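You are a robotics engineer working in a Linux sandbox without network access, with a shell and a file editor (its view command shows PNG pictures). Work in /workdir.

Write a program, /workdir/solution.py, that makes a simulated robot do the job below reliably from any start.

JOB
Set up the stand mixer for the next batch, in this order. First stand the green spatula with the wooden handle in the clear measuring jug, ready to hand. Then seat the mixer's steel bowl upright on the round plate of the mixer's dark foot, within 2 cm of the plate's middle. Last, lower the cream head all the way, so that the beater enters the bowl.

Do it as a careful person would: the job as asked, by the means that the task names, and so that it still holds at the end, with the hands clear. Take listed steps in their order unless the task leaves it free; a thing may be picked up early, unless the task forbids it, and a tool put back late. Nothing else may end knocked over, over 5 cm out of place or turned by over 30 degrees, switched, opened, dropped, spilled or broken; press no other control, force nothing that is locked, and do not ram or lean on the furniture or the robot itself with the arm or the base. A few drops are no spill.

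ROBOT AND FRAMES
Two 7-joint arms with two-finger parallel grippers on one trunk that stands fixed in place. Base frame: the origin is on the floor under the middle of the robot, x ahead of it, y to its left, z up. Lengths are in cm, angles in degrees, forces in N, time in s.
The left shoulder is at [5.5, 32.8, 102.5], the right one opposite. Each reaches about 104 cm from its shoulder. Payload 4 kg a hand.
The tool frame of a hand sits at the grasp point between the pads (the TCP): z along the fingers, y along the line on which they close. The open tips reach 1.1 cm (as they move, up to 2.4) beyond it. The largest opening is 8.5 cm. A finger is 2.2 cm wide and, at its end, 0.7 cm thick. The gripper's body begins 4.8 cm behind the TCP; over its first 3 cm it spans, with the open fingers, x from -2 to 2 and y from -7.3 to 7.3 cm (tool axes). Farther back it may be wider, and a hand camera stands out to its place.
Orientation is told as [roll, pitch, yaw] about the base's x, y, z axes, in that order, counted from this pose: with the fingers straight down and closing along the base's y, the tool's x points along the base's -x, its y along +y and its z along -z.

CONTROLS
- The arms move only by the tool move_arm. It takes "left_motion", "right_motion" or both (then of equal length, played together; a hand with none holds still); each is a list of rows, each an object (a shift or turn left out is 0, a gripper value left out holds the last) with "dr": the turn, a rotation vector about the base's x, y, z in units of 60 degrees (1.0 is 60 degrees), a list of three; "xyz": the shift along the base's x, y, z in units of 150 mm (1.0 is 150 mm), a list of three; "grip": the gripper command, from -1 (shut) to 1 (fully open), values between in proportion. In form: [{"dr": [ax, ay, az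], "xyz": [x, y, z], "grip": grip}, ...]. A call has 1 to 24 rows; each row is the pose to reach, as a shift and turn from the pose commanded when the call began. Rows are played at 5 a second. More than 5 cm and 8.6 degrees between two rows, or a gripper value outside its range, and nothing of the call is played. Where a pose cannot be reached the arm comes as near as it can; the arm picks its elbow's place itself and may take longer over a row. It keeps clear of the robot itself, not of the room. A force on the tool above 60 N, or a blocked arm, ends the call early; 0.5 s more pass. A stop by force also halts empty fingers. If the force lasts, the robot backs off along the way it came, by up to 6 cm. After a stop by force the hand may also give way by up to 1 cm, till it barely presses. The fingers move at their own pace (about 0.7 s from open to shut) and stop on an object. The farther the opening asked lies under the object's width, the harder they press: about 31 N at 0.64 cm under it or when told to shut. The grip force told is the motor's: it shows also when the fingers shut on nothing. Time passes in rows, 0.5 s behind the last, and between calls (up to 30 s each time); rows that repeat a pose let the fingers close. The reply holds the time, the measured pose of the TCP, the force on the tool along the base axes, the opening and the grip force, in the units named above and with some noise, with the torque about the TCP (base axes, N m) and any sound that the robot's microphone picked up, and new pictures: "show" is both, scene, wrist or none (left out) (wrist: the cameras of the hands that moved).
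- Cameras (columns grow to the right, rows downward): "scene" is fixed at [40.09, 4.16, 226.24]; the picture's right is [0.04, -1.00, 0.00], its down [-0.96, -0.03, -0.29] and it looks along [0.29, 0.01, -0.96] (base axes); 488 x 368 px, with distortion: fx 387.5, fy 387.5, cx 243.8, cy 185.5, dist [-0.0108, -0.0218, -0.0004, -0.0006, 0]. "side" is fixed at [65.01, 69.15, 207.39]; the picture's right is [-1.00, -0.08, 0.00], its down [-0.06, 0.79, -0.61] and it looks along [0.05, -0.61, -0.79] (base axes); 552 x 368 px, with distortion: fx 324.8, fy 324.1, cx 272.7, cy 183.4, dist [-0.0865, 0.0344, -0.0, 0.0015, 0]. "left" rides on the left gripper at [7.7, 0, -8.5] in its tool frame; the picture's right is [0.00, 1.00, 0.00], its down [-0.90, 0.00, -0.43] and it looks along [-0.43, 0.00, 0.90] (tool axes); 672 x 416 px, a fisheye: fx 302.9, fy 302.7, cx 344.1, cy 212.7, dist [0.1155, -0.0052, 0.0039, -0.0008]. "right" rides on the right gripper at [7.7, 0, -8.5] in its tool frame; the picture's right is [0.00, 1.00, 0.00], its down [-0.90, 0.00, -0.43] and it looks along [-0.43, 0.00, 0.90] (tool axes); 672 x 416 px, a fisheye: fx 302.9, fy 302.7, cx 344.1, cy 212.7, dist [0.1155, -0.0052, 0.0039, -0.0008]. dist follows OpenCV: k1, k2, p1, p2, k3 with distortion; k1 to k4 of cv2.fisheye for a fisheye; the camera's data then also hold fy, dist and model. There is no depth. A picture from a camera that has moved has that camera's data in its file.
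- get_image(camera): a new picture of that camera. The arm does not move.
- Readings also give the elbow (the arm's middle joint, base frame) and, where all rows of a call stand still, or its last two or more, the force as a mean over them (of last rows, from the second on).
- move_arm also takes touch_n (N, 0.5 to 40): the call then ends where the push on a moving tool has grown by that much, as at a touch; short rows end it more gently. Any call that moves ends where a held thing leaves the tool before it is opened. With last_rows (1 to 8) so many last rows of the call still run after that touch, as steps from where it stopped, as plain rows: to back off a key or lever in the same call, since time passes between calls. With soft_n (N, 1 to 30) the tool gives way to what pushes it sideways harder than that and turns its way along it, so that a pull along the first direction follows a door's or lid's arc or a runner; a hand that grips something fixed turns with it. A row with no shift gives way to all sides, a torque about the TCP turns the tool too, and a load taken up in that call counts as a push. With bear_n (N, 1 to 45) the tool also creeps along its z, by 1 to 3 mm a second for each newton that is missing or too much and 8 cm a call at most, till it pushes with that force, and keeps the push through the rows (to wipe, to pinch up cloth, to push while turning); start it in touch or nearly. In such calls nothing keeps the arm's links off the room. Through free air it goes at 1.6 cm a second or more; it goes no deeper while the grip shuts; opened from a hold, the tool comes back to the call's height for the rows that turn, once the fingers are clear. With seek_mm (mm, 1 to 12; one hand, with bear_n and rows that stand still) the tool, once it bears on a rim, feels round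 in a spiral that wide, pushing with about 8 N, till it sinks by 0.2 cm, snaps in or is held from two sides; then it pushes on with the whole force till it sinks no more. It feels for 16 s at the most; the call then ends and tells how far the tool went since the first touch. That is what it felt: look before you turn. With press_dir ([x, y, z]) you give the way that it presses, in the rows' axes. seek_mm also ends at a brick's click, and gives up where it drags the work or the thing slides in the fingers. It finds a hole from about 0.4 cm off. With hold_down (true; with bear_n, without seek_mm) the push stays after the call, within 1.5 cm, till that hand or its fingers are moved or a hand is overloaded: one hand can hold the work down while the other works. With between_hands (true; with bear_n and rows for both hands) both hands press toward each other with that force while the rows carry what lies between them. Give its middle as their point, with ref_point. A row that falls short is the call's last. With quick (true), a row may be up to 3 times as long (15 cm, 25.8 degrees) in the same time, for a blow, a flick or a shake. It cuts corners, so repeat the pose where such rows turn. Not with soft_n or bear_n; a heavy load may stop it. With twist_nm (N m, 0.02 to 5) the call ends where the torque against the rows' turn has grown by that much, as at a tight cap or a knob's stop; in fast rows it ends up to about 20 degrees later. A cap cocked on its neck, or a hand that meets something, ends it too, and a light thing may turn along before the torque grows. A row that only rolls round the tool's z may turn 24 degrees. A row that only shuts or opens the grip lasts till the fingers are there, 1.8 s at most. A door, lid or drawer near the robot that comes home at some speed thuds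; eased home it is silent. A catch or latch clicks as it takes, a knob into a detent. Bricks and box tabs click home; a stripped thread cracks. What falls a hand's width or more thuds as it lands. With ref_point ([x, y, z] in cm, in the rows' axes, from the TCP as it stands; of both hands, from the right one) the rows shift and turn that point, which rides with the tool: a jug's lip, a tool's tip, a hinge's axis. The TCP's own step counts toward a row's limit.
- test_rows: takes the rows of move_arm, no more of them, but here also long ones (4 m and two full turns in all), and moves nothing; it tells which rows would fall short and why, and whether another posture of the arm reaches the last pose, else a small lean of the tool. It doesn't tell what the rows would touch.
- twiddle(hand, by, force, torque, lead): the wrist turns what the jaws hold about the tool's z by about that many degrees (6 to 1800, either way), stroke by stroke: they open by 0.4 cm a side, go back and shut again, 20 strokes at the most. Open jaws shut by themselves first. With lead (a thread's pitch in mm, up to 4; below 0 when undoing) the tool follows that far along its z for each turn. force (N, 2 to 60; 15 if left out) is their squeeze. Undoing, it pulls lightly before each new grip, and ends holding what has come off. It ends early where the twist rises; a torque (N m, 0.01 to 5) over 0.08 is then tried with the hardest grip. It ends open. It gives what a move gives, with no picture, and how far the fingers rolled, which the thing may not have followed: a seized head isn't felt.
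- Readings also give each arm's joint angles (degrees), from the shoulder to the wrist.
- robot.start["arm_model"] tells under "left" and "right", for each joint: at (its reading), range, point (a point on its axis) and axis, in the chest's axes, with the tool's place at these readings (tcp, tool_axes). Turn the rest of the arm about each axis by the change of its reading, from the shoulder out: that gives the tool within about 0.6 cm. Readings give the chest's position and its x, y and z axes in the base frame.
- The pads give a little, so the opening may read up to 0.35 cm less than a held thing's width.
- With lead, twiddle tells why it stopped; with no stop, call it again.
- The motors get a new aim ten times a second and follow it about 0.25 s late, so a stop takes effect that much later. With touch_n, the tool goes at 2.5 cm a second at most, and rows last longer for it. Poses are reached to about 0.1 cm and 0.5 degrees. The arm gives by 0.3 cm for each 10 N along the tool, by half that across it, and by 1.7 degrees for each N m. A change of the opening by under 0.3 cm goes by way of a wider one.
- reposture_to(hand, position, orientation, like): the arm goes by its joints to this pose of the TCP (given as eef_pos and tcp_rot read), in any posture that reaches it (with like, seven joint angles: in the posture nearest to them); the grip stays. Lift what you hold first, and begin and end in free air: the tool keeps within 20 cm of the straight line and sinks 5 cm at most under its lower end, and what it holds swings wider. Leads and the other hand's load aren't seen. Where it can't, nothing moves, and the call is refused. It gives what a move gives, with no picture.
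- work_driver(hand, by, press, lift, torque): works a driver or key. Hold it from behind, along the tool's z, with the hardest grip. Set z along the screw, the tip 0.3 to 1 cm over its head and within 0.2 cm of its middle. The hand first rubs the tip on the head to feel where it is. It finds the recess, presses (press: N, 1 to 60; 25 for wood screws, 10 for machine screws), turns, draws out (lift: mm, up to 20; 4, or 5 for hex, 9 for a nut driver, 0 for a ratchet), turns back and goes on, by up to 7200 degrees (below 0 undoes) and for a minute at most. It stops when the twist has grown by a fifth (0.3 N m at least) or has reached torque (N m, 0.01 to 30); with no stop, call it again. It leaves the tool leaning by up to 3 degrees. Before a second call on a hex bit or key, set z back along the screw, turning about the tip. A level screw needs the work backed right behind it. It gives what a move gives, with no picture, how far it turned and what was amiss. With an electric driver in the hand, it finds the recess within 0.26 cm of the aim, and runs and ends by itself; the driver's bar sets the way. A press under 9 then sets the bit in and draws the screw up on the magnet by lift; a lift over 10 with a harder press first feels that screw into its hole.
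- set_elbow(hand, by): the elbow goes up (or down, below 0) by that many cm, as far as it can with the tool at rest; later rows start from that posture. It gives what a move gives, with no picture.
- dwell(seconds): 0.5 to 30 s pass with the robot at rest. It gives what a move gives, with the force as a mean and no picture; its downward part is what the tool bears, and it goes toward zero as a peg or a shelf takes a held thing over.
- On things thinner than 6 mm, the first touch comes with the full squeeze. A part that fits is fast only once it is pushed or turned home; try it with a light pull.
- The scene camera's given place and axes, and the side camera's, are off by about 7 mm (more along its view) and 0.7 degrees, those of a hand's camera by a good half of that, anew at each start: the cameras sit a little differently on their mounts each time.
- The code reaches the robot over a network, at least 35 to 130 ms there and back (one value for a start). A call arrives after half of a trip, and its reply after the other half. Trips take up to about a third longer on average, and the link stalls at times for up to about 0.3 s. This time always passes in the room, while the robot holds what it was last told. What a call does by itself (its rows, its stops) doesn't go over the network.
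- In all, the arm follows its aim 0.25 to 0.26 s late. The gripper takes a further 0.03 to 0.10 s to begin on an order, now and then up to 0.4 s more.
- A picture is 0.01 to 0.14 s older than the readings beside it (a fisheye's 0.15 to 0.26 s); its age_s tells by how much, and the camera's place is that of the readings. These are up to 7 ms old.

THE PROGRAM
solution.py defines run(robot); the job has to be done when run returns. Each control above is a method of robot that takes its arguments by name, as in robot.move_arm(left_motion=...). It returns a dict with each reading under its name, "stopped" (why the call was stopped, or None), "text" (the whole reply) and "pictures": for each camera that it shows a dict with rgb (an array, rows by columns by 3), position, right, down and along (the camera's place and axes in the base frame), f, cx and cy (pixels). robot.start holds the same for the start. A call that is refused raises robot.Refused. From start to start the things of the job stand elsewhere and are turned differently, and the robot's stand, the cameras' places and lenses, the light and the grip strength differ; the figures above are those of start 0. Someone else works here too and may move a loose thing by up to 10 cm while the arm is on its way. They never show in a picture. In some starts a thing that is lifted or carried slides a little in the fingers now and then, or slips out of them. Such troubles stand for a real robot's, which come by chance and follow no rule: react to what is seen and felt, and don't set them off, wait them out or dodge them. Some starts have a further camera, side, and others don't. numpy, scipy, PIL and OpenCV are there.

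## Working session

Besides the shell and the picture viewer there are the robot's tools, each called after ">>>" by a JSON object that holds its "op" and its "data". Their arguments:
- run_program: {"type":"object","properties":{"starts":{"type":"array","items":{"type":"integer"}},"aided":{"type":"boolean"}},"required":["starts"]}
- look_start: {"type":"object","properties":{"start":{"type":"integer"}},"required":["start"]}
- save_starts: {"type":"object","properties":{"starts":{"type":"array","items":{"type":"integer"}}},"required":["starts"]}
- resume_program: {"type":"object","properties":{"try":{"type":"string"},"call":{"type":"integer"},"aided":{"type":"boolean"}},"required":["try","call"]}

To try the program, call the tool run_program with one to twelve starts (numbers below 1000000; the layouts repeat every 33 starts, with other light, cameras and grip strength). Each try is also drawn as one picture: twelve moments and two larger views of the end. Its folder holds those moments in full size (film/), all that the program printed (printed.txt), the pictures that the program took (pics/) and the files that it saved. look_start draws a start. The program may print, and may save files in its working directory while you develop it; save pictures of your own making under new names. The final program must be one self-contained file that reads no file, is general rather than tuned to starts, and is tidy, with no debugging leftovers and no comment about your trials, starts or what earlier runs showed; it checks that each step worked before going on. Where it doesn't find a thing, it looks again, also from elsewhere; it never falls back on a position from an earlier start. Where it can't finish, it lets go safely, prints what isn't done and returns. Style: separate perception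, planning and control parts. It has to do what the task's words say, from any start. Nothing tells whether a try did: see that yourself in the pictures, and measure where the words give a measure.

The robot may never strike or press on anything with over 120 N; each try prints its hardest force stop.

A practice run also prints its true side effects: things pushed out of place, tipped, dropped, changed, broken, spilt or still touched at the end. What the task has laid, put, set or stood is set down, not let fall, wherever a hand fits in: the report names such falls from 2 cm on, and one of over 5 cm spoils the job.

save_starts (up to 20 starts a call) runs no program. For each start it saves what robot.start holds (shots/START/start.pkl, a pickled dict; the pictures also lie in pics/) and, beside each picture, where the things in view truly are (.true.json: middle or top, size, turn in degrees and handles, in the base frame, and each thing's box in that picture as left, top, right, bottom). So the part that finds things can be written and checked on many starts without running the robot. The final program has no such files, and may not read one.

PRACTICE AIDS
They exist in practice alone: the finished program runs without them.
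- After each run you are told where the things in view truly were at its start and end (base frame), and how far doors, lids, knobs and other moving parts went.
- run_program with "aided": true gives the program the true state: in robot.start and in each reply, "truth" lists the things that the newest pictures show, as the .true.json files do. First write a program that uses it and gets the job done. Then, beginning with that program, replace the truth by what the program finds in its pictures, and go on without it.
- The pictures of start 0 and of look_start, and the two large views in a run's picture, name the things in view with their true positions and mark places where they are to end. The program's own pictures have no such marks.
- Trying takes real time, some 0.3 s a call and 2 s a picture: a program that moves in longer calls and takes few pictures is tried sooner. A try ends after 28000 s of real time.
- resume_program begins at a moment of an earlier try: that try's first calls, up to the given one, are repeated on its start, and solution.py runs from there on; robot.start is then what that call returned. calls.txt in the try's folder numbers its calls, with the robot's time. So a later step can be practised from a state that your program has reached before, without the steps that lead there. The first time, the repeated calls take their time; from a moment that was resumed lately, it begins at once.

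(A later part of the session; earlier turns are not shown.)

```bash
cd /workdir; cat src/50_motion.py src/55_plans.py src/60_control.py
```

```text
# ======================================================================================
# Planning: postures and routes
# ======================================================================================

@dataclass
class Leg:
    """A straight move of the tool, with one goal for each candidate."""
    name: str
    goal: np.ndarray
    space: Space
    steps: int = 1


@dataclass
class Plan:
    """The chosen candidate: its tool poses by name, and the postures that the arm passes."""
    cost: float
    poses: dict
    postures: np.ndarray
    opening: float

    def stretch(self, first, last):
        names = list(self.poses)
        return [self.poses[name] for name in names[names.index(first):names.index(last) + 1]]


def shortfall(value, wanted):
    return np.maximum(1 - value / wanted, 0) ** 2


def stations(legs, pick):
    """The tool poses along the legs for some of the candidates, each with its space."""
    for before, leg in zip(legs[:1] + legs, legs):
        for step in range(1, leg.steps + 1):
            yield between(before.goal[pick], leg.goal[pick], step / leg.steps), leg.space


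def crowding(legs, pick):
    """The cost of the hand's nearness to things along the legs; infinite where it would touch."""
    least = np.full((len(pick), 3), 50.0)
    for tool, space in stations(legs, pick):
        free = least.min(1) > 0
        if free.any():
            least[free] = np.minimum(least[free], space.hand_gaps(tool[free], pick[free]))
    return np.where(least.min(1) > 0, shortfall(least, np.array([1.0, 1.5, 3.0])) @ [3, 3, 4], np.inf)


def rehearse(q, legs, pick):
    """Follow the legs from the given postures as the arm would: the costs, and the postures passed."""
    arm = legs[0].space.arm
    strain, passed = np.zeros(len(q)), [q]
    for tool, space in stations(legs, pick):
        q, arrived = arm.solve(q, tool, 3)
        points, jerk = arm.forward(q)[1], np.abs(q - passed[-1]).max(1)
        gap = space.link_gap(points)
        here = (4 * shortfall(arm.slack(q), 25 * DEG) + 3 * shortfall(np.abs(q[:, 5]), 25 * DEG)
                + 4 * shortfall(gap, 5) + 3 * shortfall(points[:, 3, 2] - arm.shoulder[2], 25)
                + 2 * shortfall(norm(points[:, 3, :2]), 24) + (jerk / (20 * DEG)) ** 2)
        strain = np.maximum(strain, np.where(arrived & (gap > 0) & (jerk < 35 * DEG), here, np.inf))
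        passed.append(q)
    return strain, np.stack(passed[1:], 1)


def best_plan(posture, legs, dislike, stay, dead_ends):
    """The best candidate and a posture to begin it in (with `stay`, the present one), or None."""
    arm, best = legs[0].space.arm, None
    if stay:
        here = np.repeat(arm.forward(posture[None])[0], len(dislike), 0)
        dislike = dislike + 5 * norm(difference(here, legs[0].goal)[1])
        legs = [Leg("here", here, Space(arm, [])), replace(legs[0], steps=4)] + legs[1:]
    usable = np.logical_and.reduce([arm.reaches(leg.goal) for leg in legs] + [np.isfinite(dislike)])
    order = np.flatnonzero(usable)
    order = order[np.argsort(dislike[order], kind="stable")]
    for first in range(0, len(order), 150):
        pick = order[first:first + 150]
        if best and (dislike[pick[0]] + 0.5 + first / 600 > best.cost):
            break
        cost = dislike[pick] + crowding(legs, pick)
        good = np.argsort(cost)[:60]
        good = good[cost[good] < (best.cost if best else np.inf)]
        if not len(good):
            continue
        q = np.tile(posture, (len(good), 1, 1))
        if not stay:
            q = np.concatenate([q, arm.seeds(legs[0].goal[pick[good]], max(9, 200 // len(good)))], 1)
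        good = np.repeat(good, q.shape[1])
        q, arrived = arm.solve(q.reshape(-1, 7), legs[0].goal[pick[good]], 14)
        if not arrived.any():
            continue
        q, pick, cost = q[arrived], pick[good[arrived]], cost[good[arrived]]
        strain, passed = rehearse(q, legs, pick)
        cost = cost + strain + 0.25 * norm(q - posture)
        for dead_end in () if stay else dead_ends:
            cost += 8 * shortfall(norm(q - dead_end), 1.5)
        top = cost.argmin()
        if cost[top] < (best.cost if best else np.inf):
            poses = {leg.name: leg.goal[pick[top]] for leg in legs[stay:]}
            best = Plan(cost[top], poses, passed[top], legs[int(stay)].space.opening)
    return best


def plan_route(space, start, goal, risk=None):
    """Postures that lead through free air from start to goal, or None.

    With `risk`, a function of the load's place, routes along which that is low are preferred."""
    arm, rng = space.arm, np.random.default_rng(0)
    ends = np.array([start, goal])
    end_gaps, end_tools = space.gap(ends), arm.forward(ends)[0]
    drawn = np.array([carry(end_tools, -EZ * 12), origin(end_tools) + EZ * 12]).reshape(-1, 3)
    escapes = np.tile(end_tools, (2, 1, 1))
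    escapes[:, :3, 3] = drawn
    spread = rng.uniform(0.1, 0.9, (700, 1)) * rng.normal(size=(700, 7))
    nodes = np.vstack([arm.solve(np.tile(ends, (2, 1)), escapes, 8)[0],
                       start + (goal - start) * rng.uniform(-0.3, 1.3, (700, 1)).clip(0, 1) + spread])
    nodes = nodes[arm.slack(nodes) > 3 * DEG]
    nodes = np.vstack([ends, nodes[space.gap(nodes) > 3][:260]])

    def toll(a, b):
        """The cost of going straight from one posture to another; infinite where it isn't free."""
        q = np.linspace(a, b, int(np.abs(b - a).max() / (2.5 * DEG)) + 2)
        tool = arm.forward(q)[0]
        travel = norm(origin(tool)[:, None] - origin(end_tools)) + 10 * norm(q[:, None] - ends)
        wanted, gap = (end_gaps - 0.4 + 0.15 * travel).min(1), space.gap(q)
        if (gap < np.minimum(wanted, 1.5)).any():
            return np.inf
        danger = risk(carry(tool, space.load[:, :3].mean(0))).mean() if risk else 0
        return norm(b - a) * (1 + danger) + np.maximum(np.minimum(wanted, 4) - gap, 0).max() + 0.2

    # Stretches are checked only when the cheapest route takes them; unchecked ones grow dearer with time.
    tolls, known = norm(nodes[:, None] - nodes) + 0.2, np.zeros((len(nodes), len(nodes)), bool)
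    for attempt in range(800):
        lengths, before = dijkstra(np.where(known, tolls, tolls * (1 + attempt / 80)), indices=0,
                                   return_predecessors=True)
        if np.isinf(lengths[1]):
            break
        route = [1]
        while route[0]:
            route.insert(0, before[route[0]])
        fresh = [pair for pair in zip(route, route[1:]) if not known[pair]]
        if not fresh:
            return nodes[route]
        for a, b in fresh:
            tolls[a, b] = tolls[b, a] = toll(nodes[a], nodes[b])
            known[a, b] = known[b, a] = True
    return None


# ======================================================================================
# Planning: the moves of the job
# ======================================================================================

PINCH = 4.4         # the opening with which the fingers go over the handle or the rim
NARROW = 2.9
BAR_OPENING = 3.3
SPATULA_LIFT = 5.5
NEAR_PLATE = 5.5
BOWL_LIFT = 7.5     # clears the mixer's foot and small clutter, yet passes under the raised beater


@dataclass
class Planner:
    """Plans for one arm from its present posture, amid the scene and the other arm."""
    arm: Arm
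    posture: np.ndarray
    scene: Scene
    shoulders: np.ndarray
    other: np.ndarray       # balls that cover the other arm
    dead_ends: list         # postures that have led nowhere

    def space(self, opening=OPEN, load=None, touching=(), **changes):
        solids = obstacles(replace(self.scene, **changes), self.shoulders)
        return Space(self.arm, solids + [("arm", cluster(self.other + [0, 0, 0, 2]))], opening, load, touching)

    def choose(self, legs, dislike, stay=False):
        return best_plan(self.posture, legs, dislike, stay, self.dead_ends)

    # ---- looking

    def view(self, target, eyes, dislike):
        """Put the hand's camera at one of the places `eyes`, with the target over the fingers."""
        index, aim, roll = grid(np.arange(len(eyes)), np.array([-4, 6, 16]) * DEG,
                                np.array([0, -35, 35]) * DEG)
        up = EZ + 0.3 * heading(bearing(target - self.arm.shoulder))
        camera = frame(eyes[index], target - eyes[index], up) @ about(EZ, roll)
        tool = camera @ about(EY, LENS_TILT - aim) @ shift(-LENS)
        return self.choose([Leg("view", tool, self.space())],
                           dislike[index] + 3 * np.abs(aim - 10 * DEG) + np.abs(roll))

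    def overview(self, target, leftward=0):
        """Look at the target from over the own shoulder, out of the other arm's way."""
        ahead, aside, height = grid([18, 25, 32], [0, 6, 12], [32, 38, 44])
        eyes = (self.arm.shoulder + np.outer(ahead, heading(bearing(target - self.arm.shoulder)))
                + vec(0, aside * np.sign(self.arm.shoulder[1]) + leftward, height))
        return self.view(target, eyes, (np.abs(ahead - 32) + np.abs(aside - 6) + np.abs(height - 38)) / 10)

    def close_view(self, name, target, distance, elevation, shun=()):
        """Look at a thing from about that distance and elevation, but not from shunned places."""
        side = bearing(self.arm.shoulder - target)
        far, high, turn = grid(distance * np.array([0.85, 1, 1.2, 1.45, 1.8]),
                               np.minimum(elevation + np.arange(-30, 21, 10) * DEG, 85 * DEG),
                               np.arange(-180, 180, 20) * DEG)
        rays = far[:, None] * (heading(side + turn) * np.cos(high)[:, None] + np.outer(np.sin(high), EZ))
        line = target + rays[:, None] * np.linspace(0.15, 1, 18)[:, None]
        sight = np.minimum.reduce([room(line).min(1) for solid, room in self.space().solids
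                                   if solid not in ("worktop", "unseen", "beyond", name, name + " handle")])
        dislike = (4 * np.abs(np.log(far / distance)) + 3 * np.abs(high - elevation)
                   + np.abs(turn) * np.cos(high) + 6 * shortfall(sight, 6))
        for place in shun:
            dislike += 6 * shortfall(norm(target + rays - place), 25)
        return self.view(target, target + rays, dislike)

    # ---- spatula

    def landing_risk(self, points):
        """For places over the worktop: how badly a thing that slips there would land."""
        ground = points * [1, 1, 0] + EZ * (WORKTOP + 2)
        room = np.minimum.reduce([distance(ground) for name, distance in self.space(spatula=None).solids
                                  if name not in ("worktop", "arm")])
        return (shortfall(room, 10) + 3 * shortfall(carry(inv(self.scene.edge), ground)[..., 0], 16)
                + shortfall(80 - apart(points, self.arm.shoulder), 20) + (points[..., 2] - WORKTOP) / 30)

    def spatula_pinch(self, opening, tilt, roll, back, flip):
        """The legs that bring the fingers around the handle, `back` cm behind the middle, and their dislike."""
        lying = frame(origin(self.scene.spatula), self.scene.spatula[:3, 0], -EZ)
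        corner = 1.1 * np.abs(np.sin(tilt)) + np.maximum(2.1 * np.abs(np.sin(roll)) - 0.2, 0)
        tips = shift(vec(SPATULA_MID - 0.15 - corner, 0, -back))
        square = frame(np.zeros(3), vec(np.cos(tilt), 0, np.sin(tilt)), -np.outer(flip, EZ))
        grasp = lying @ about(EZ, roll) @ tips @ square @ shift(-EZ * finger_reach(1.8))
        legs = [Leg("above", shift(EZ * 8) @ grasp, self.space(opening)),
                Leg("grasp", grasp, self.space(opening, touching=("worktop", "spatula")), 3)]
        return legs, 3 * np.abs(tilt - 10 * DEG) + np.abs(back - 7) / 3 + 40 * roll ** 2 + 2 * (PINCH - opening)

    def spatula_legs(self, held, facing, lean, start=None, via=None):
        """The legs that stand the held spatula in the jug, and their dislike.

        From `start` it is turned upright on its way to `via`. Its blade is lowered to the jug's floor,
        its handle is leant against the rim, and the hand draws back."""
        toward = heading(facing) * np.sign(lean)[:, None]
        tip = origin(self.scene.jug) + EZ * JUG_FLOOR - toward * 0.8
        upright = frame(tip, heading(facing) * held[:, 2:3, 2], -EZ) @ shift(-SPATULA_TIP)
        over, down = shift(EZ * (JUG_HEIGHT + 3.5)) @ upright, upright @ inv(held)
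        leant = shift(tip) @ spin(np.cross(EZ, heading(facing)) * lean[:, None]) @ shift(-tip) @ down
        load = placed(held, SPATULA_BALLS)
        free, inside = (self.space(1.8, load, touching, spatula=None) for touching in ((), ("worktop", "jug")))
        in_the_way = shortfall(apart(tip + toward * 10, carry(self.scene.mixer, -EX * 18)), 25)
        legs, dislike = [], 0.3 * (lean < 0) + 2 * (np.abs(lean) < 15 * DEG) + 6 * in_the_way
        if start is not None:
            turned = shift((via - origin(over)) * [1, 1, 0]) @ over
            way = [between(start, turned, part) for part in np.arange(1, 9) / 8]
            way += [between(turned, over, part) for part in np.arange(1, 4) / 4]
            legs = [Leg(f"way {step}", pose @ inv(held), free) for step, pose in enumerate(way)]
            dislike = (dislike + 4 * self.landing_risk(origin(np.array(way))).mean(0)
                       + (apart(origin(start), via) + apart(via, tip)) / 25)
        return legs + [Leg("above", over @ inv(held), free), Leg("down", down, inside, 5), Leg("leant", leant, inside, 3),
                       Leg("clear", shift(EZ * 2) @ leant @ shift(-EZ * 9), self.space(PINCH + 1.5, spatula=None), 3)
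                       ], dislike

    def spatula_vias(self):
        start, jug = origin(self.scene.spatula), origin(self.scene.jug)
        part, x, y = grid([0.1, 0.55], [-8, 0, 8], [-8, 0, 8])
        return start + np.outer(part, jug - start) + vec(x, y, 0)

    def spatula_pick(self, stay=False):
        """Pinch the handle from above, best so that the arm can go straight on to the jug.

        In a tight or far spot any grip will do, to lay the spatula somewhere better."""
        vias = self.spatula_vias()
        tilt, back, facing, via = grid(np.array([10, 0, 20]) * DEG, [7, 8.5], np.arange(0, 360, 20) * DEG,
                                       np.arange(0, len(vias), 2))
        legs, dislike = self.spatula_pinch(PINCH, tilt, 0 * tilt, back, np.ones(len(tilt)))
        onward, toil = self.spatula_legs(inv(legs[1].goal) @ self.scene.spatula, facing, np.full(len(tilt), 20 * DEG),
                                         shift(EZ * SPATULA_LIFT) @ self.scene.spatula, vias[via])
        lift = Leg("lift", shift(EZ * SPATULA_LIFT) @ legs[1].goal, legs[0].space)
        plans = [self.choose(legs + [lift] + [replace(leg, name="then " + leg.name) for leg in onward], dislike + toil, stay)]
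        for opening, rolls in ((PINCH, [0]), (NARROW, [0, -8, 8, -16, 16, -24, 24])):
            if all(plan is None or plan.cost > 16 for plan in plans):
                tilt, roll, back, flip = grid(np.radians([10, 0, 20, 35, -15, -30, -45]), np.radians(rolls),
                                              [7, 8.5, 5.5, 10.5, 3, 0.5, -2], [1, -1])
                legs, dislike = self.spatula_pinch(opening, tilt, roll, back, flip)
                stands = (back > 5) & (tilt >= 0) & (flip > 0)
                plans.append(self.choose(legs, dislike + np.where(stands, 13, 23), stay))
        return min(filter(None, plans), key=lambda plan: plan.cost, default=None)

    def spatula_carry(self, held):
        """Go straight on from the present posture to the jug, over places where a slip would do least harm."""
        vias = self.spatula_vias()
        facing, lean, via = grid(np.arange(0, 360, 10) * DEG, np.radians([20, -20]), np.arange(len(vias)))
        return self.choose(*self.spatula_legs(np.tile(held, (len(via), 1, 1)), facing, lean, self.scene.spatula,
                                              vias[via]), stay=True)

    def spatula_stand(self, held, stay=False):
        facing, lean = grid(np.arange(0, 360, 10) * DEG, np.radians([20, -20, 10, -10]))
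        return self.choose(*self.spatula_legs(np.tile(held, (len(lean), 1, 1)), facing, lean), stay)

    def spatula_draw_in(self, held):
        """Carry the spatula low to a roomy spot, where it can be laid down."""
        x, y, turn = grid(np.arange(-18, 19, 3), np.arange(-18, 19, 3), np.arange(-60, 61, 20) * DEG)
        spatula = self.scene.spatula
        lying = frame(vec(spatula[0, 3] + x, spatula[1, 3] + y, WORKTOP + SPATULA_MID), EZ * spatula[2, 2],
                      heading(yaw_of(spatula) + turn))
        down, load = lying @ inv(held), placed(held, SPATULA_BALLS)
        legs = [Leg("aside", shift(EZ * SPATULA_LIFT) @ down, self.space(1.8, load, spatula=None)),
                Leg("down", down, self.space(1.8, load, ("worktop",), spatula=None))]
        risk = self.landing_risk(carry(lying, np.outer([-11, -5, 0, 5, 11], EX))).mean(1)
        return self.choose(legs, 10 * risk + np.hypot(x, y) / 10 - 4 * np.abs(turn), stay=True)

    # ---- bowl

    def bowl_way(self, start):
        """Places through which the lifted bowl goes to the plate, clear of the other things."""
        plate = origin(self.scene.mixer)
        solids = [distance for name, distance in self.space(bowl=None).solids if name not in ("worktop", "foot", "arm")]
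        side, x, y = grid(np.arange(120, 241, 30) * DEG, np.arange(-40, 41, 5), np.arange(-40, 41, 5))
        entry = plate + 4.5 * heading(yaw_of(self.scene.mixer) + side)
        corner = (start + plate) / 2 + vec(x, y, 0)
        part = np.linspace(0, 1, 12)[:, None, None]
        way = np.concatenate([start + (corner - start) * part, corner + (entry - corner) * part])
        way[..., 2] = WORKTOP + BOWL_LIFT + BOWL_HEIGHT - 4
        room = np.minimum.reduce([distance(way) for distance in solids]) - BOWL_RADIUS
        over = np.maximum(6 - carry(inv(self.scene.edge), way)[..., 0], 0).mean(0)
        cost = (apart(corner, start) + apart(corner, entry) + 150 * shortfall(room, 10).mean(0) + 3 * over
                + 0.3 * np.abs(apart(corner, start) - apart(corner, entry)) + 1000 * (room[2:].min(0) < 1))
        return np.r_[np.linspace(start, corner[cost.argmin()], 6, endpoint=False),
                     np.linspace(corner[cost.argmin()], entry[cost.argmin()], 7)]

    def bowl_legs(self, held, turn, righting=1.0):
        """The legs that take the held bowl onto the plate, and the hand away.

        The bowl travels as it hangs, which the grip bears best, and is righted just over the plate."""
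        bowl, plate = self.scene.bowl, origin(self.scene.mixer)
        start = carry(bowl, BOWL_MIDDLE)
        sag = difference(np.eye(4), about(EZ, -yaw_of(bowl)) @ bowl)[1]
        carrying = self.space(0.6, placed(held, BOWL_BALLS), ("worktop", "foot"), bowl=None)

        def tool(place, part, height, hanging=1.0):
            return (standing(*place[:2], yaw_of(bowl) + turn * part, height) @ about(sag, hanging)
                    @ shift(-BOWL_MIDDLE) @ inv(held))
        legs = []
        if apart(start, plate) > NEAR_PLATE:
            way = self.bowl_way(start)
            parts = np.cumsum(apart(np.r_[way[:1], way[:-1]], way))
            legs = [Leg("entry" if part == parts[-1] else f"way {step}", tool(place, part / parts[-1], BOWL_LIFT),
                        carrying) for step, (place, part) in enumerate(zip(way, parts))]
        seated = tool(plate, 1, PLATE_TOP, 1 - righting)
        return legs + [Leg("over", shift(EZ * 1.5) @ seated, carrying, 2), Leg("seated", seated, carrying),
                       Leg("clear", shift(EZ * 2.5) @ seated @ shift(-EZ * 5), self.space(PINCH, bowl=None), 3)]

    def bowl_pick(self, stay=False):
        """Pinch the rim where the same grip can also set the bowl down under the raised head.

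        The steeper the fingers stand, the better they bear the bowl, but the nearer they come to the beater."""
        bowl = self.scene.bowl
        spot, tilt, flip, turn = grid(np.arange(45, 316, 15) * DEG, np.radians([-30, 30, -37, 37, -45, 45]),
                                      [-1, 1], np.arange(-160, 161, 20) * DEG)
        tangent = heading(spot + np.pi / 2) * flip[:, None]
        along = tangent * np.sin(tilt)[:, None] - np.outer(np.cos(tilt), EZ)
        depth = np.interp(np.abs(tilt), np.radians([30, 45]), [3.0, 2.2])
        pads = heading(spot) * (BOWL_RADIUS - 0.1) + np.outer(BOWL_HEIGHT - depth, EZ)
        held = inv(frame(pads - 0.5 * along, along, tangent))
        grasp = bowl @ inv(held)
        legs = [Leg("above", shift(EZ * 3) @ grasp @ shift(-EZ * 5), self.space(PINCH)),
                Leg("grasp", grasp, self.space(PINCH, touching=("bowl",)), 3)] + self.bowl_legs(held, turn)
        return self.choose(legs, 0.8 * np.abs(turn) + 8 * (np.abs(tilt) - 30 * DEG), stay)

    def bowl_seat(self, held, righting):
        """Go on from the present posture with the bowl as it lies in the hand."""
        turn, share = grid(np.arange(-170, 171, 10) * DEG, [1, 0.5, 0])
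        legs = self.bowl_legs(np.tile(held, (len(turn), 1, 1)), turn, share * righting)
        return self.choose(legs, 0.8 * np.abs(turn) + 2 * (1 - share), stay=True)

    # ---- head

    def head_pull(self, stay=False):
        """Put the fingers around the bar on the head's nose and follow its arc to the stop."""
        mixer, raised = self.scene.mixer, self.scene.head_angle
        first, last, skew, flip = grid(np.array([10, 25, 40, 55, 70]) * DEG, np.array([0, 12, 25, 40, 55]) * DEG,
                                       np.arange(-60, 61, 10) * DEG, [-1, 1])

        def tool(angle):
            pitch = last + (first - last) * angle / HEAD_RAISED
            square = frame(np.zeros(3), vec(np.cos(pitch), 0, -np.sin(pitch)), np.outer(flip, EY))
            bar = carry(head_pose(np.eye(4), angle), BAR)
            return mixer @ shift(bar) @ square @ about(EY, skew) @ shift(-EZ * 0.9)
        around = ("bar",)
        legs = [Leg("above", tool(raised) @ shift(-EZ * 8), self.space(BAR_OPENING)),
                Leg("grasp", tool(raised), self.space(BAR_OPENING, touching=around), 3)]
        legs += [Leg(f"arc {step}", tool(angle), self.space(2, touching=around, head_angle=angle))
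                 for step, angle in enumerate(np.linspace(raised, 0, 11)[1:])]
        legs += [Leg("beyond", tool(-4 * DEG), self.space(2, touching=around, head_angle=-4 * DEG)),
                 Leg("clear", tool(0) @ shift(-EZ * 8), self.space(2.8, touching=around, head_angle=0), 3)]
        dislike = 1.5 * (np.abs(first - 40 * DEG) + np.abs(last - 12 * DEG)) + 2 * skew ** 2
        return self.choose(legs, dislike, stay)


# ======================================================================================
# Control
# ======================================================================================

class Trouble(Exception):
    """A step didn't go as planned; the job may try it again."""


class Hand:
    """One arm of the robot: its latest readings, and its moves."""

    FINGERS_DOWN = about(EY, np.pi)     # the tool's pose at roll, pitch and yaw 0
    ROW_SHIFT, ROW_TURN, HOP = 3.0, 6 * DEG, 30 * DEG

    def __init__(self, robot, name, readings):
        self.robot, self.name, self.readings = robot, name, readings
        self.arm = Arm(robot.start, name)

    def reading(self, key):
        return np.array(self.readings[f"{self.name}_{key}"], float)

    @property
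    def tool(self):
        turn = Rotation.from_euler("xyz", self.reading("tcp_rot"), degrees=True)
        return shift(self.reading("eef_pos")) @ spin(turn.as_rotvec()) @ self.FINGERS_DOWN

    @property
    def posture(self):
        return np.radians(self.reading("joint angles"))

    @property
    def opening(self):
        return float(self.reading("opening"))

    @property
    def balls(self):
        return self.arm.balls(self.posture, self.opening)

    def play(self, rows, **options):
        """Send rows of move_arm; returns why the call was stopped, or None."""
        self.readings.update(self.robot.move_arm(**{self.name + "_motion": rows}, **options))
        return self.readings["stopped"]

    def grip(self, opening):
        self.play([{"grip": float(np.clip(2 * opening / OPEN - 1, -1, 1))}])

    def feel(self, poses, touch, pace=1.0):
        """Go straight from pose to pose till the push grows by `touch` N; returns whether it did."""
        way = []
        for start, goal in zip([self.tool] + poses, poses):
            move, rotvec = difference(start, goal)
            count = int(max(norm(move) / self.ROW_SHIFT, norm(rotvec) / self.ROW_TURN) / pace) + 1
            way += [between(start, goal, step / count) for step in range(1, count + 1)]
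        for first in range(0, len(way), 24):
            moves, rotvecs = difference(self.tool, np.array(way[first:first + 24]))
            rows = [{"xyz": (move / 15).tolist(), "dr": (rotvec / (60 * DEG)).tolist()}
                    for move, rotvec in zip(moves, rotvecs)]
            stopped = self.play(rows, **({"touch_n": touch} if touch else {}))
            if stopped and "as much as was asked" in stopped:
                return True
            if stopped:
                raise Trouble(f"the {self.name} arm stopped: {stopped}")
        return False

    def glide(self, poses, touch=5.0, pace=1.0):
        """Go straight from pose to pose through free air."""
        if self.feel(poses, touch, pace):
            raise Trouble(f"the {self.name} hand touched something on its way")
        if norm(origin(self.tool) - origin(poses[-1])) > 1.5:
            raise Trouble(f"the {self.name} hand fell short of its goal")

    def hop(self, posture, splits=2):
        """Go by the joints to a nearby posture, in smaller hops or by rows where that is refused."""
        tool = self.arm.forward(posture[None])[0][0]
        with warnings.catch_warnings(action="ignore"):
            turn = Rotation.from_matrix((tool @ self.FINGERS_DOWN)[:3, :3]).as_euler("xyz", degrees=True)
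        try:
            self.readings.update(self.robot.reposture_to(hand=self.name, position=origin(tool).tolist(),
                                                         orientation=turn.tolist(),
                                                         like=np.degrees(posture).tolist()))
        except self.robot.Refused:
            if not splits:
                return self.glide([tool], touch=None)
            self.hop((self.posture + posture) / 2, splits - 1)
            return self.hop(posture, splits - 1)
        if self.readings["stopped"]:
            raise Trouble(f"the {self.name} arm stopped: {self.readings['stopped']}")

    def travel(self, route):
        for start, goal in zip(route, route[1:]):
            count = int(np.abs(goal - start).max() / self.HOP) + 1
            for posture in np.linspace(start, goal, count + 1)[1:]:
                self.hop(posture)


class Rig:
    """The robot's two hands and its cameras."""

    def __init__(self, robot):
        self.robot, readings = robot, dict(robot.start)
        self.hands = [Hand(robot, name, readings) for name in HANDS]
        self.shoulders = np.array([hand.arm.shoulder for hand in self.hands])
        self.fixed_cameras = [camera for camera in robot.start["pictures"] if camera not in HANDS]

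    def other(self, hand):
        return self.hands[hand is self.hands[0]]

    def view(self, camera, picture):
        own = [hand.opening for hand in self.hands if hand.name == camera]
        return View(camera, picture, np.vstack([hand.balls for hand in self.hands if hand.name != camera]), *own)

    def first_views(self):
        return [self.view(camera, picture) for camera, picture in self.robot.start["pictures"].items()]

    def look(self, *hands, fixed=False):
        """New views from these hands' cameras and, if asked, from the fixed ones."""
        cameras = [hand.name for hand in hands] + (self.fixed_cameras if fixed else [])
        return [self.view(camera, self.robot.get_image(camera=camera)["pictures"][camera]) for camera in cameras]
```

```bash
cd /workdir; cat src/70_job.py
```

```text
# ======================================================================================
# The job
# ======================================================================================

LOADS = {"spatula": SPATULA_BALLS, "bowl": BOWL_BALLS}
WIDTHS = {"spatula": (0.9, 3.0), "bowl": (0.15, 2.4)}       # openings at which a hand holds the thing
SEAT_TOLERANCE = 0.8
HEAD_TOLERANCE = 1.5 * DEG
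ATTEMPTS = 14


@dataclass
class Hold:
    """A thing in a hand."""
    hand: Hand
    name: str
    held: np.ndarray        # its pose in the tool frame
    rest: np.ndarray        # a posture from which it can be lowered and let go

    @property
    def pose(self):
        return self.hand.tool @ self.held

    @property
    def firm(self):
        least, most = WIDTHS[self.name]
        return least < self.hand.opening < most


class Worker:
    """Moving, looking and holding: what the steps of the job are made of."""

    def __init__(self, robot):
        self.rig, self.eyes = Rig(robot), Eyes()
        self.hold = None
        self.focus = self.eyes.focus(self.rig.first_views())
        self.parked = set()
        self.dead_ends = {name: [] for name in HANDS}
        self.poor_views = []

    @property
    def scene(self):
        scene = self.eyes.scene()
        return replace(scene, **{self.hold.name: self.hold.pose}) if self.hold else scene

    # ---- getting about

    def planner(self, hand, reserved=None):
        """A planner for this hand; it keeps clear of what the other is to do by the `reserved` plan."""
        other = self.rig.other(hand)
        coming = [other.arm.balls(q, PINCH) + [0, 0, 0, 3] for q in reserved.postures[::4]] if reserved else []
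        return Planner(hand.arm, hand.posture, self.scene, self.rig.shoulders, np.vstack([other.balls] + coming),
                       self.dead_ends[hand.name])

    def travel(self, hand, posture):
        """Take the arm through free air to a posture; returns whether there was a way."""
        planner, hold = self.planner(hand), self.hold
        if hold and hold.hand is hand:
            space = planner.space(hand.opening, placed(hold.held, LOADS[hold.name]), **{hold.name: None})
            route = plan_route(space, hand.posture, posture, planner.landing_risk)
        else:
            route = plan_route(planner.space(hand.opening), hand.posture, posture)
        if route is None:
            self.dead_ends[hand.name].append(posture)
            return False
        self.parked.discard(hand.name)
        hand.travel(route)
        return True

    def go(self, hand, planning, reserved=None):
        """Take the hand to the first pose of the plan that `planning` makes with its planner."""
        for _ in range(3):
            plan = planning(self.planner(hand, reserved))
            if plan and self.travel(hand, plan.postures[0]):
                return
        raise Trouble(f"the {hand.name} arm can't get to where it is needed")

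    def park(self, *hands):
        """Take the hands out of the way, to where their cameras see the workplace."""
        for hand in hands:
            if hand.name not in self.parked:
                self.go(hand, lambda planner: planner.overview(self.focus))
                self.parked.add(hand.name)

    def best_hand(self, name, cost):
        """The hand for which `cost`, given its planner, is least."""
        costs = [cost(self.planner(hand)) for hand in self.rig.hands]
        if np.isinf(min(costs)):
            raise Trouble(f"neither hand can get at the {name}")
        return self.rig.hands[np.argmin(costs)]

    def home_in(self, hand, planning, observe):
        """Look and correct the hand's pose above its work till nothing changes any more; returns the plan."""
        corrected = False
        for _ in range(8):
            observe()
            plan = planning(self.planner(hand), stay=True)
            if plan is None:
                self.go(hand, planning)
                corrected = False
                continue
            move, rotvec = difference(hand.tool, plan.poses["above"])
            print("  home %.2f" % plan.cost, move, rotvec / DEG)
            hand.glide([plan.poses["above"]])
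            if corrected and norm(move) < 0.6 and norm(rotvec) < 4 * DEG:
                return plan
            corrected = True
        raise Trouble("what is seen keeps changing")

    # ---- looking

    def look(self, *hands, fixed=False):
        if self.hold:
            self.eyes.put(self.hold.name, self.hold.pose)
        return self.rig.look(*hands, fixed=fixed)

    def track(self, name, views):
        if not self.eyes.track(name, views):
            raise Trouble(f"the {name} doesn't show where it is expected")

    def locate(self, *names):
        """Make sure where these things are, looking from more and more places if need be."""
        free = [hand for hand in self.rig.hands if not (self.hold and self.hold.hand is hand)]
        views = []
        for aside in (0, -35, 35):
            target = self.focus + heading(bearing(self.focus) + np.pi / 2) * aside
            for hand in free:
                if aside:
                    self.go(hand, lambda planner: planner.overview(target, -aside / 4))
                else:
                    self.park(hand)
            views += self.look(*free, fixed=not aside)
            names = [name for name in names if not self.eyes.find(name, views)]
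            if not names:
                return views
        raise Trouble(f"the {' and the '.join(names)} can't be found")

    def inspect(self, hand, name, target, distance, check, reserved=None, tries=3):
        """Look at a thing from near and above, from one place after another, till the views pass the check."""
        for _ in range(tries):
            self.go(hand, lambda planner: planner.close_view(name, target, distance, 65 * DEG, self.poor_views),
                    reserved)
            if check(self.look(hand, fixed=True)):
                return True
            self.poor_views.append(carry(hand.tool, LENS))
        return False

    def nearer_hand(self, place):
        return min(self.rig.hands, key=lambda hand: apart(hand.arm.shoulder, place))

    # ---- holding

    @staticmethod
    def reach_around(hand, name, plan):
        if abs(plan.opening - hand.opening) > 0.4:
            hand.grip(plan.opening)
        touched = hand.feel([plan.poses["grasp"]], touch=4)
        if touched and norm(origin(hand.tool) - origin(plan.poses["grasp"])) > 0.6:
            hand.glide([plan.poses["above"]], touch=None)
            raise Trouble(f"the fingers met something on their way to the {name}")

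    def pick_up(self, hand, name, planning):
        self.park(self.rig.other(hand))
        hand.grip(PINCH)
        self.go(hand, planning)
        plan = self.home_in(hand, planning, lambda: self.track(name, self.look(hand)))
        self.reach_around(hand, name, plan)
        hand.grip(0)
        self.hold = Hold(hand, name, inv(hand.tool) @ getattr(self.scene, name), hand.posture)
        self.check_grip()
        hand.glide([shift(EZ * (2.5 if name == "bowl" else SPATULA_LIFT)) @ hand.tool], touch=20)
        self.hold.rest = hand.posture

    def check_grip(self, views=None):
        """Make sure that the thing is still in the fingers and, given views, see how it lies there."""
        hold = self.hold
        if not hold.firm:
            raise Trouble(f"the {hold.name} isn't in the fingers")
        if views:
            pose = self.eyes.in_hand(hold.name, hold.pose, hold.hand.tool, views)
            if pose is None:
                self.put_down(f"it doesn't show how the {hold.name} lies in the fingers")
            hold.held = inv(hold.hand.tool) @ pose

    def let_go(self, opening=PINCH, clear=None):
        hold, self.hold = self.hold, None
        self.eyes.put(hold.name, hold.pose)
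        hold.hand.grip(opening)
        hold.hand.glide([shift(EZ * 2.5) @ hold.hand.tool @ shift(-EZ * 5) if clear is None else clear])

    def put_down(self, why):
        """Set the held thing down where it is safe, to be picked up anew."""
        hold = self.hold
        if hold.name != "bowl" or off_centre(hold.pose, self.scene.mixer) > NEAR_PLATE:
            self.travel(hold.hand, hold.rest)
        lowest = placed(hold.pose, LOADS[hold.name]) @ [0, 0, 1, -1]
        hold.hand.feel([shift(EZ * (WORKTOP - 3 - lowest.min())) @ hold.hand.tool], touch=4)
        self.let_go()
        raise Trouble(why)

    def recover(self):
        """A hand that has lost its load, or missed it, opens and draws back."""
        if self.hold and not self.hold.firm:
            hand = self.hold.hand
            self.eyes.forget(self.hold.name)
            self.hold = None
            hand.grip(PINCH)
            hand.feel([shift(EZ * 2.5) @ hand.tool @ shift(-EZ * 5)], touch=5)


class Job(Worker):
    """The steps of the job. Each begins by looking, so it can be taken up again after any trouble."""

    def __init__(self, robot):
        super().__init__(robot)
        self.steps = {"find the things": self.survey,
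                      "stand the spatula in the jug": self.stand_spatula,
                      "seat the bowl on the plate": self.seat_bowl,
                      "lower the head": self.lower_head}
        self.done = set()

    def carry_on(self):
        self.recover()
        for step in self.steps.values():
            if step not in self.done:
                step()
                self.done.add(step)

    def give_up(self):
        with suppress(Trouble):
            self.recover()
            if self.hold:
                self.put_down("")
        for hand in self.rig.hands:
            with suppress(Trouble):
                self.park(hand)
        print("Not done:", "; ".join(task for task, step in self.steps.items() if step not in self.done))

    def survey(self):
        views = self.locate("mixer", "bowl", "spatula")
        self.focus = origin(self.scene.mixer) + EZ * 10
        self.eyes.map_room(views)
        self.find_jug(views)

    def find_jug(self, far_views):
        """The clear jug shows well only from near and above, so each likely place gets a close look."""
        for place in self.eyes.jug_places(far_views):
            hand = self.rig.other(self.hold.hand) if self.hold else self.nearer_hand(place)
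            if not self.hold:
                self.park(self.rig.other(hand))
            if self.inspect(hand, "jug", place + EZ * 4, 34, lambda views: self.eyes.jug_near(place, views), tries=1):
                return
        raise Trouble("the jug can't be found")

    # ---- spatula

    def stand_spatula(self):
        if not self.hold:
            if self.handled_spatula:
                self.eyes.track("jug", self.locate("spatula"))
                if self.spatula_stands(self.nearer_hand(origin(self.scene.jug))):
                    return
            self.take_spatula()
        watcher = self.rig.other(self.hold.hand)
        self.lower_spatula(self.hold.hand, watcher)
        self.park(self.rig.other(watcher))
        if not self.eyes.spatula_in_jug(self.look(*self.rig.hands, fixed=True)):
            raise Trouble("the spatula isn't seen to stand in the jug")

    handled_spatula = False

    def spatula_stands(self, hand):
        jug = origin(self.scene.jug)
        return (apart(carry(self.scene.spatula, SPATULA_TIP), jug) < JUG_RADIUS + 2
                and self.inspect(hand, "jug", jug + EZ * 8, 40, self.eyes.spatula_in_jug, tries=2))

    def take_spatula(self):
        def cost(planner):
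            pick = planner.spatula_pick()
            stand = pick and planner.spatula_stand(inv(pick.poses["grasp"]) @ planner.scene.spatula)
            return pick.cost + (0 if stand else 10) if pick else np.inf
        hand = self.best_hand("spatula", cost)
        self.handled_spatula = True
        self.pick_up(hand, "spatula", Planner.spatula_pick)
        self.check_grip(self.look(hand))

    def lay_spatula_aside(self, hand):
        plan = self.planner(hand).spatula_draw_in(self.hold.held)
        if plan:
            hand.glide([plan.poses["aside"]])
            self.hold.rest = hand.posture
        self.put_down("the spatula can't be stood in the jug with this grip")

    def lower_spatula(self, hand, watcher):
        """The holding hand can't see the jug under it, so the other one watches."""
        def planning(planner, stay=False):
            return planner.spatula_stand(self.hold.held, stay)

        def observe():
            views = self.look(watcher, hand, fixed=True)
            self.check_grip(views)
            if not self.eyes.track("jug", views):
                self.poor_views.append(carry(watcher.tool, LENS))
                raise Trouble("the jug doesn't show under the spatula")
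        plan = self.planner(hand).spatula_carry(self.hold.held) or planning(self.planner(hand))
        if plan is None:
            self.lay_spatula_aside(hand)
        if not self.inspect(watcher, "jug", origin(self.scene.jug) + EZ * 7, 42,
                            lambda views: self.eyes.track("jug", views), plan):
            self.find_jug(self.locate())
            raise Trouble("the jug had to be found anew")
        plan = self.planner(hand).spatula_carry(self.hold.held)
        if plan:
            hand.glide(plan.stretch("way 0", "above"), touch=None)
        else:
            self.go(hand, planning)
        plan = self.home_in(hand, planning, observe)
        jug = origin(self.scene.jug)
        touched = hand.feel([shift(-EZ * 1.5) @ plan.poses["down"]], touch=3)
        short = origin(hand.tool) - origin(plan.poses["down"])
        print("  tip", touched, short)
        self.eyes.track("jug", self.look(watcher, fixed=True))
        if not touched or short[2] > 1.2 or apart(origin(self.scene.jug), jug) > 1.5:
            hand.glide([plan.poses["above"]], touch=None)
            raise Trouble("the blade didn't come to rest on the jug's floor")
        offset = shift(short + EZ * 0.15)
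        hand.feel([offset @ plan.poses["leant"]], touch=3)
        self.let_go(PINCH + 1.5, offset @ plan.poses["clear"])

    # ---- bowl

    def bowl_is_seated(self):
        scene = self.scene
        print("  bowl off", off_centre(scene.bowl, scene.mixer), scene.bowl[2, 3])
        return off_centre(scene.bowl, scene.mixer) < SEAT_TOLERANCE

    def seat_bowl(self):
        if not self.hold:
            self.locate("mixer", "bowl")
            if self.bowl_is_seated():
                return
            hand = self.best_hand("bowl", lambda planner: getattr(planner.bowl_pick(), "cost", np.inf))
            self.pick_up(hand, "bowl", Planner.bowl_pick)
        hand = self.hold.hand
        plan = self.bring_bowl(hand)
        touched = hand.feel([shift(-EZ * 1.5) @ plan.poses["seated"]], touch=4)
        short = origin(hand.tool) - origin(plan.poses["seated"])
        print("  seat", touched, short)
        if not touched or short[2] > 1.2:
            hand.glide([plan.poses["over"]], touch=None)
            raise Trouble("the bowl didn't come to rest on the plate")
        self.let_go()
        self.track("bowl", self.look(*self.rig.hands, fixed=True))
        if not self.bowl_is_seated():
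            raise Trouble("the bowl isn't in the plate's middle")

    def bring_bowl(self, hand):
        """Carry the bowl to just over the plate's middle; returns the plan for setting it down."""
        righted = False
        for _ in range(7):
            far = off_centre(self.hold.pose, self.scene.mixer) > NEAR_PLATE
            views = self.look(hand) if far else self.look(*self.rig.hands, fixed=True)
            self.check_grip(views)
            if not far:
                self.track("mixer", views)
            plan = self.planner(hand).bowl_seat(self.hold.held, righting=0 if righted else 1)
            if plan is None:
                self.put_down("the bowl can't be brought to the plate with this grip")
            if "entry" in plan.poses:
                hand.glide(plan.stretch("way 0", "entry"), touch=None, pace=0.5)
                continue
            correction = norm(origin(plan.poses["over"]) - origin(hand.tool))
            hand.glide([plan.poses["over"]])
            if righted and correction < 0.5:
                return plan
            righted = True
        raise Trouble("the bowl keeps sliding in the fingers")

    # ---- head

    def lower_head(self):
        self.eyes.see_head(self.locate("mixer"))
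        if self.scene.head_angle > HEAD_TOLERANCE:
            self.pull_head(self.best_hand("head", lambda planner: getattr(planner.head_pull(), "cost", np.inf)))
        self.park(*self.rig.hands)
        self.eyes.see_head(self.look(*self.rig.hands, fixed=True))
        if self.scene.head_angle > HEAD_TOLERANCE:
            raise Trouble("the head isn't all the way down")

    def pull_head(self, hand):
        def observe():
            views = self.look(*self.rig.hands, fixed=True)
            self.track("mixer", views)
            if self.eyes.track("bowl", views) and off_centre(self.scene.bowl, self.scene.mixer) > 1.5:
                self.done.discard(self.seat_bowl)
                raise Trouble("the bowl has left the plate's middle")
        self.park(self.rig.other(hand))
        hand.grip(BAR_OPENING)
        self.go(hand, Planner.head_pull)
        plan = self.home_in(hand, Planner.head_pull, observe)
        self.reach_around(hand, "head's bar", plan)
        try:
            hand.grip(1.7)
            stopped = hand.feel(plan.stretch("arc 0", "beyond"), touch=15)
            print("  head", stopped, origin(hand.tool) - origin(plan.poses["arc 9"]))
        finally:
            hand.grip(2.8)
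            hand.feel([hand.tool @ shift(-EZ * 8)], touch=10)
            self.eyes.see_head(self.look(*self.rig.hands, fixed=True))


def run(robot):
    job = Job(robot)
    for _ in range(ATTEMPTS):
        try:
            job.carry_on()
        except Trouble as trouble:
            print(f"Trouble: {trouble}.")
        else:
            print("Done: the spatula stands in the jug, the bowl is on the plate and the head is down.")
            return
    job.give_up()
```

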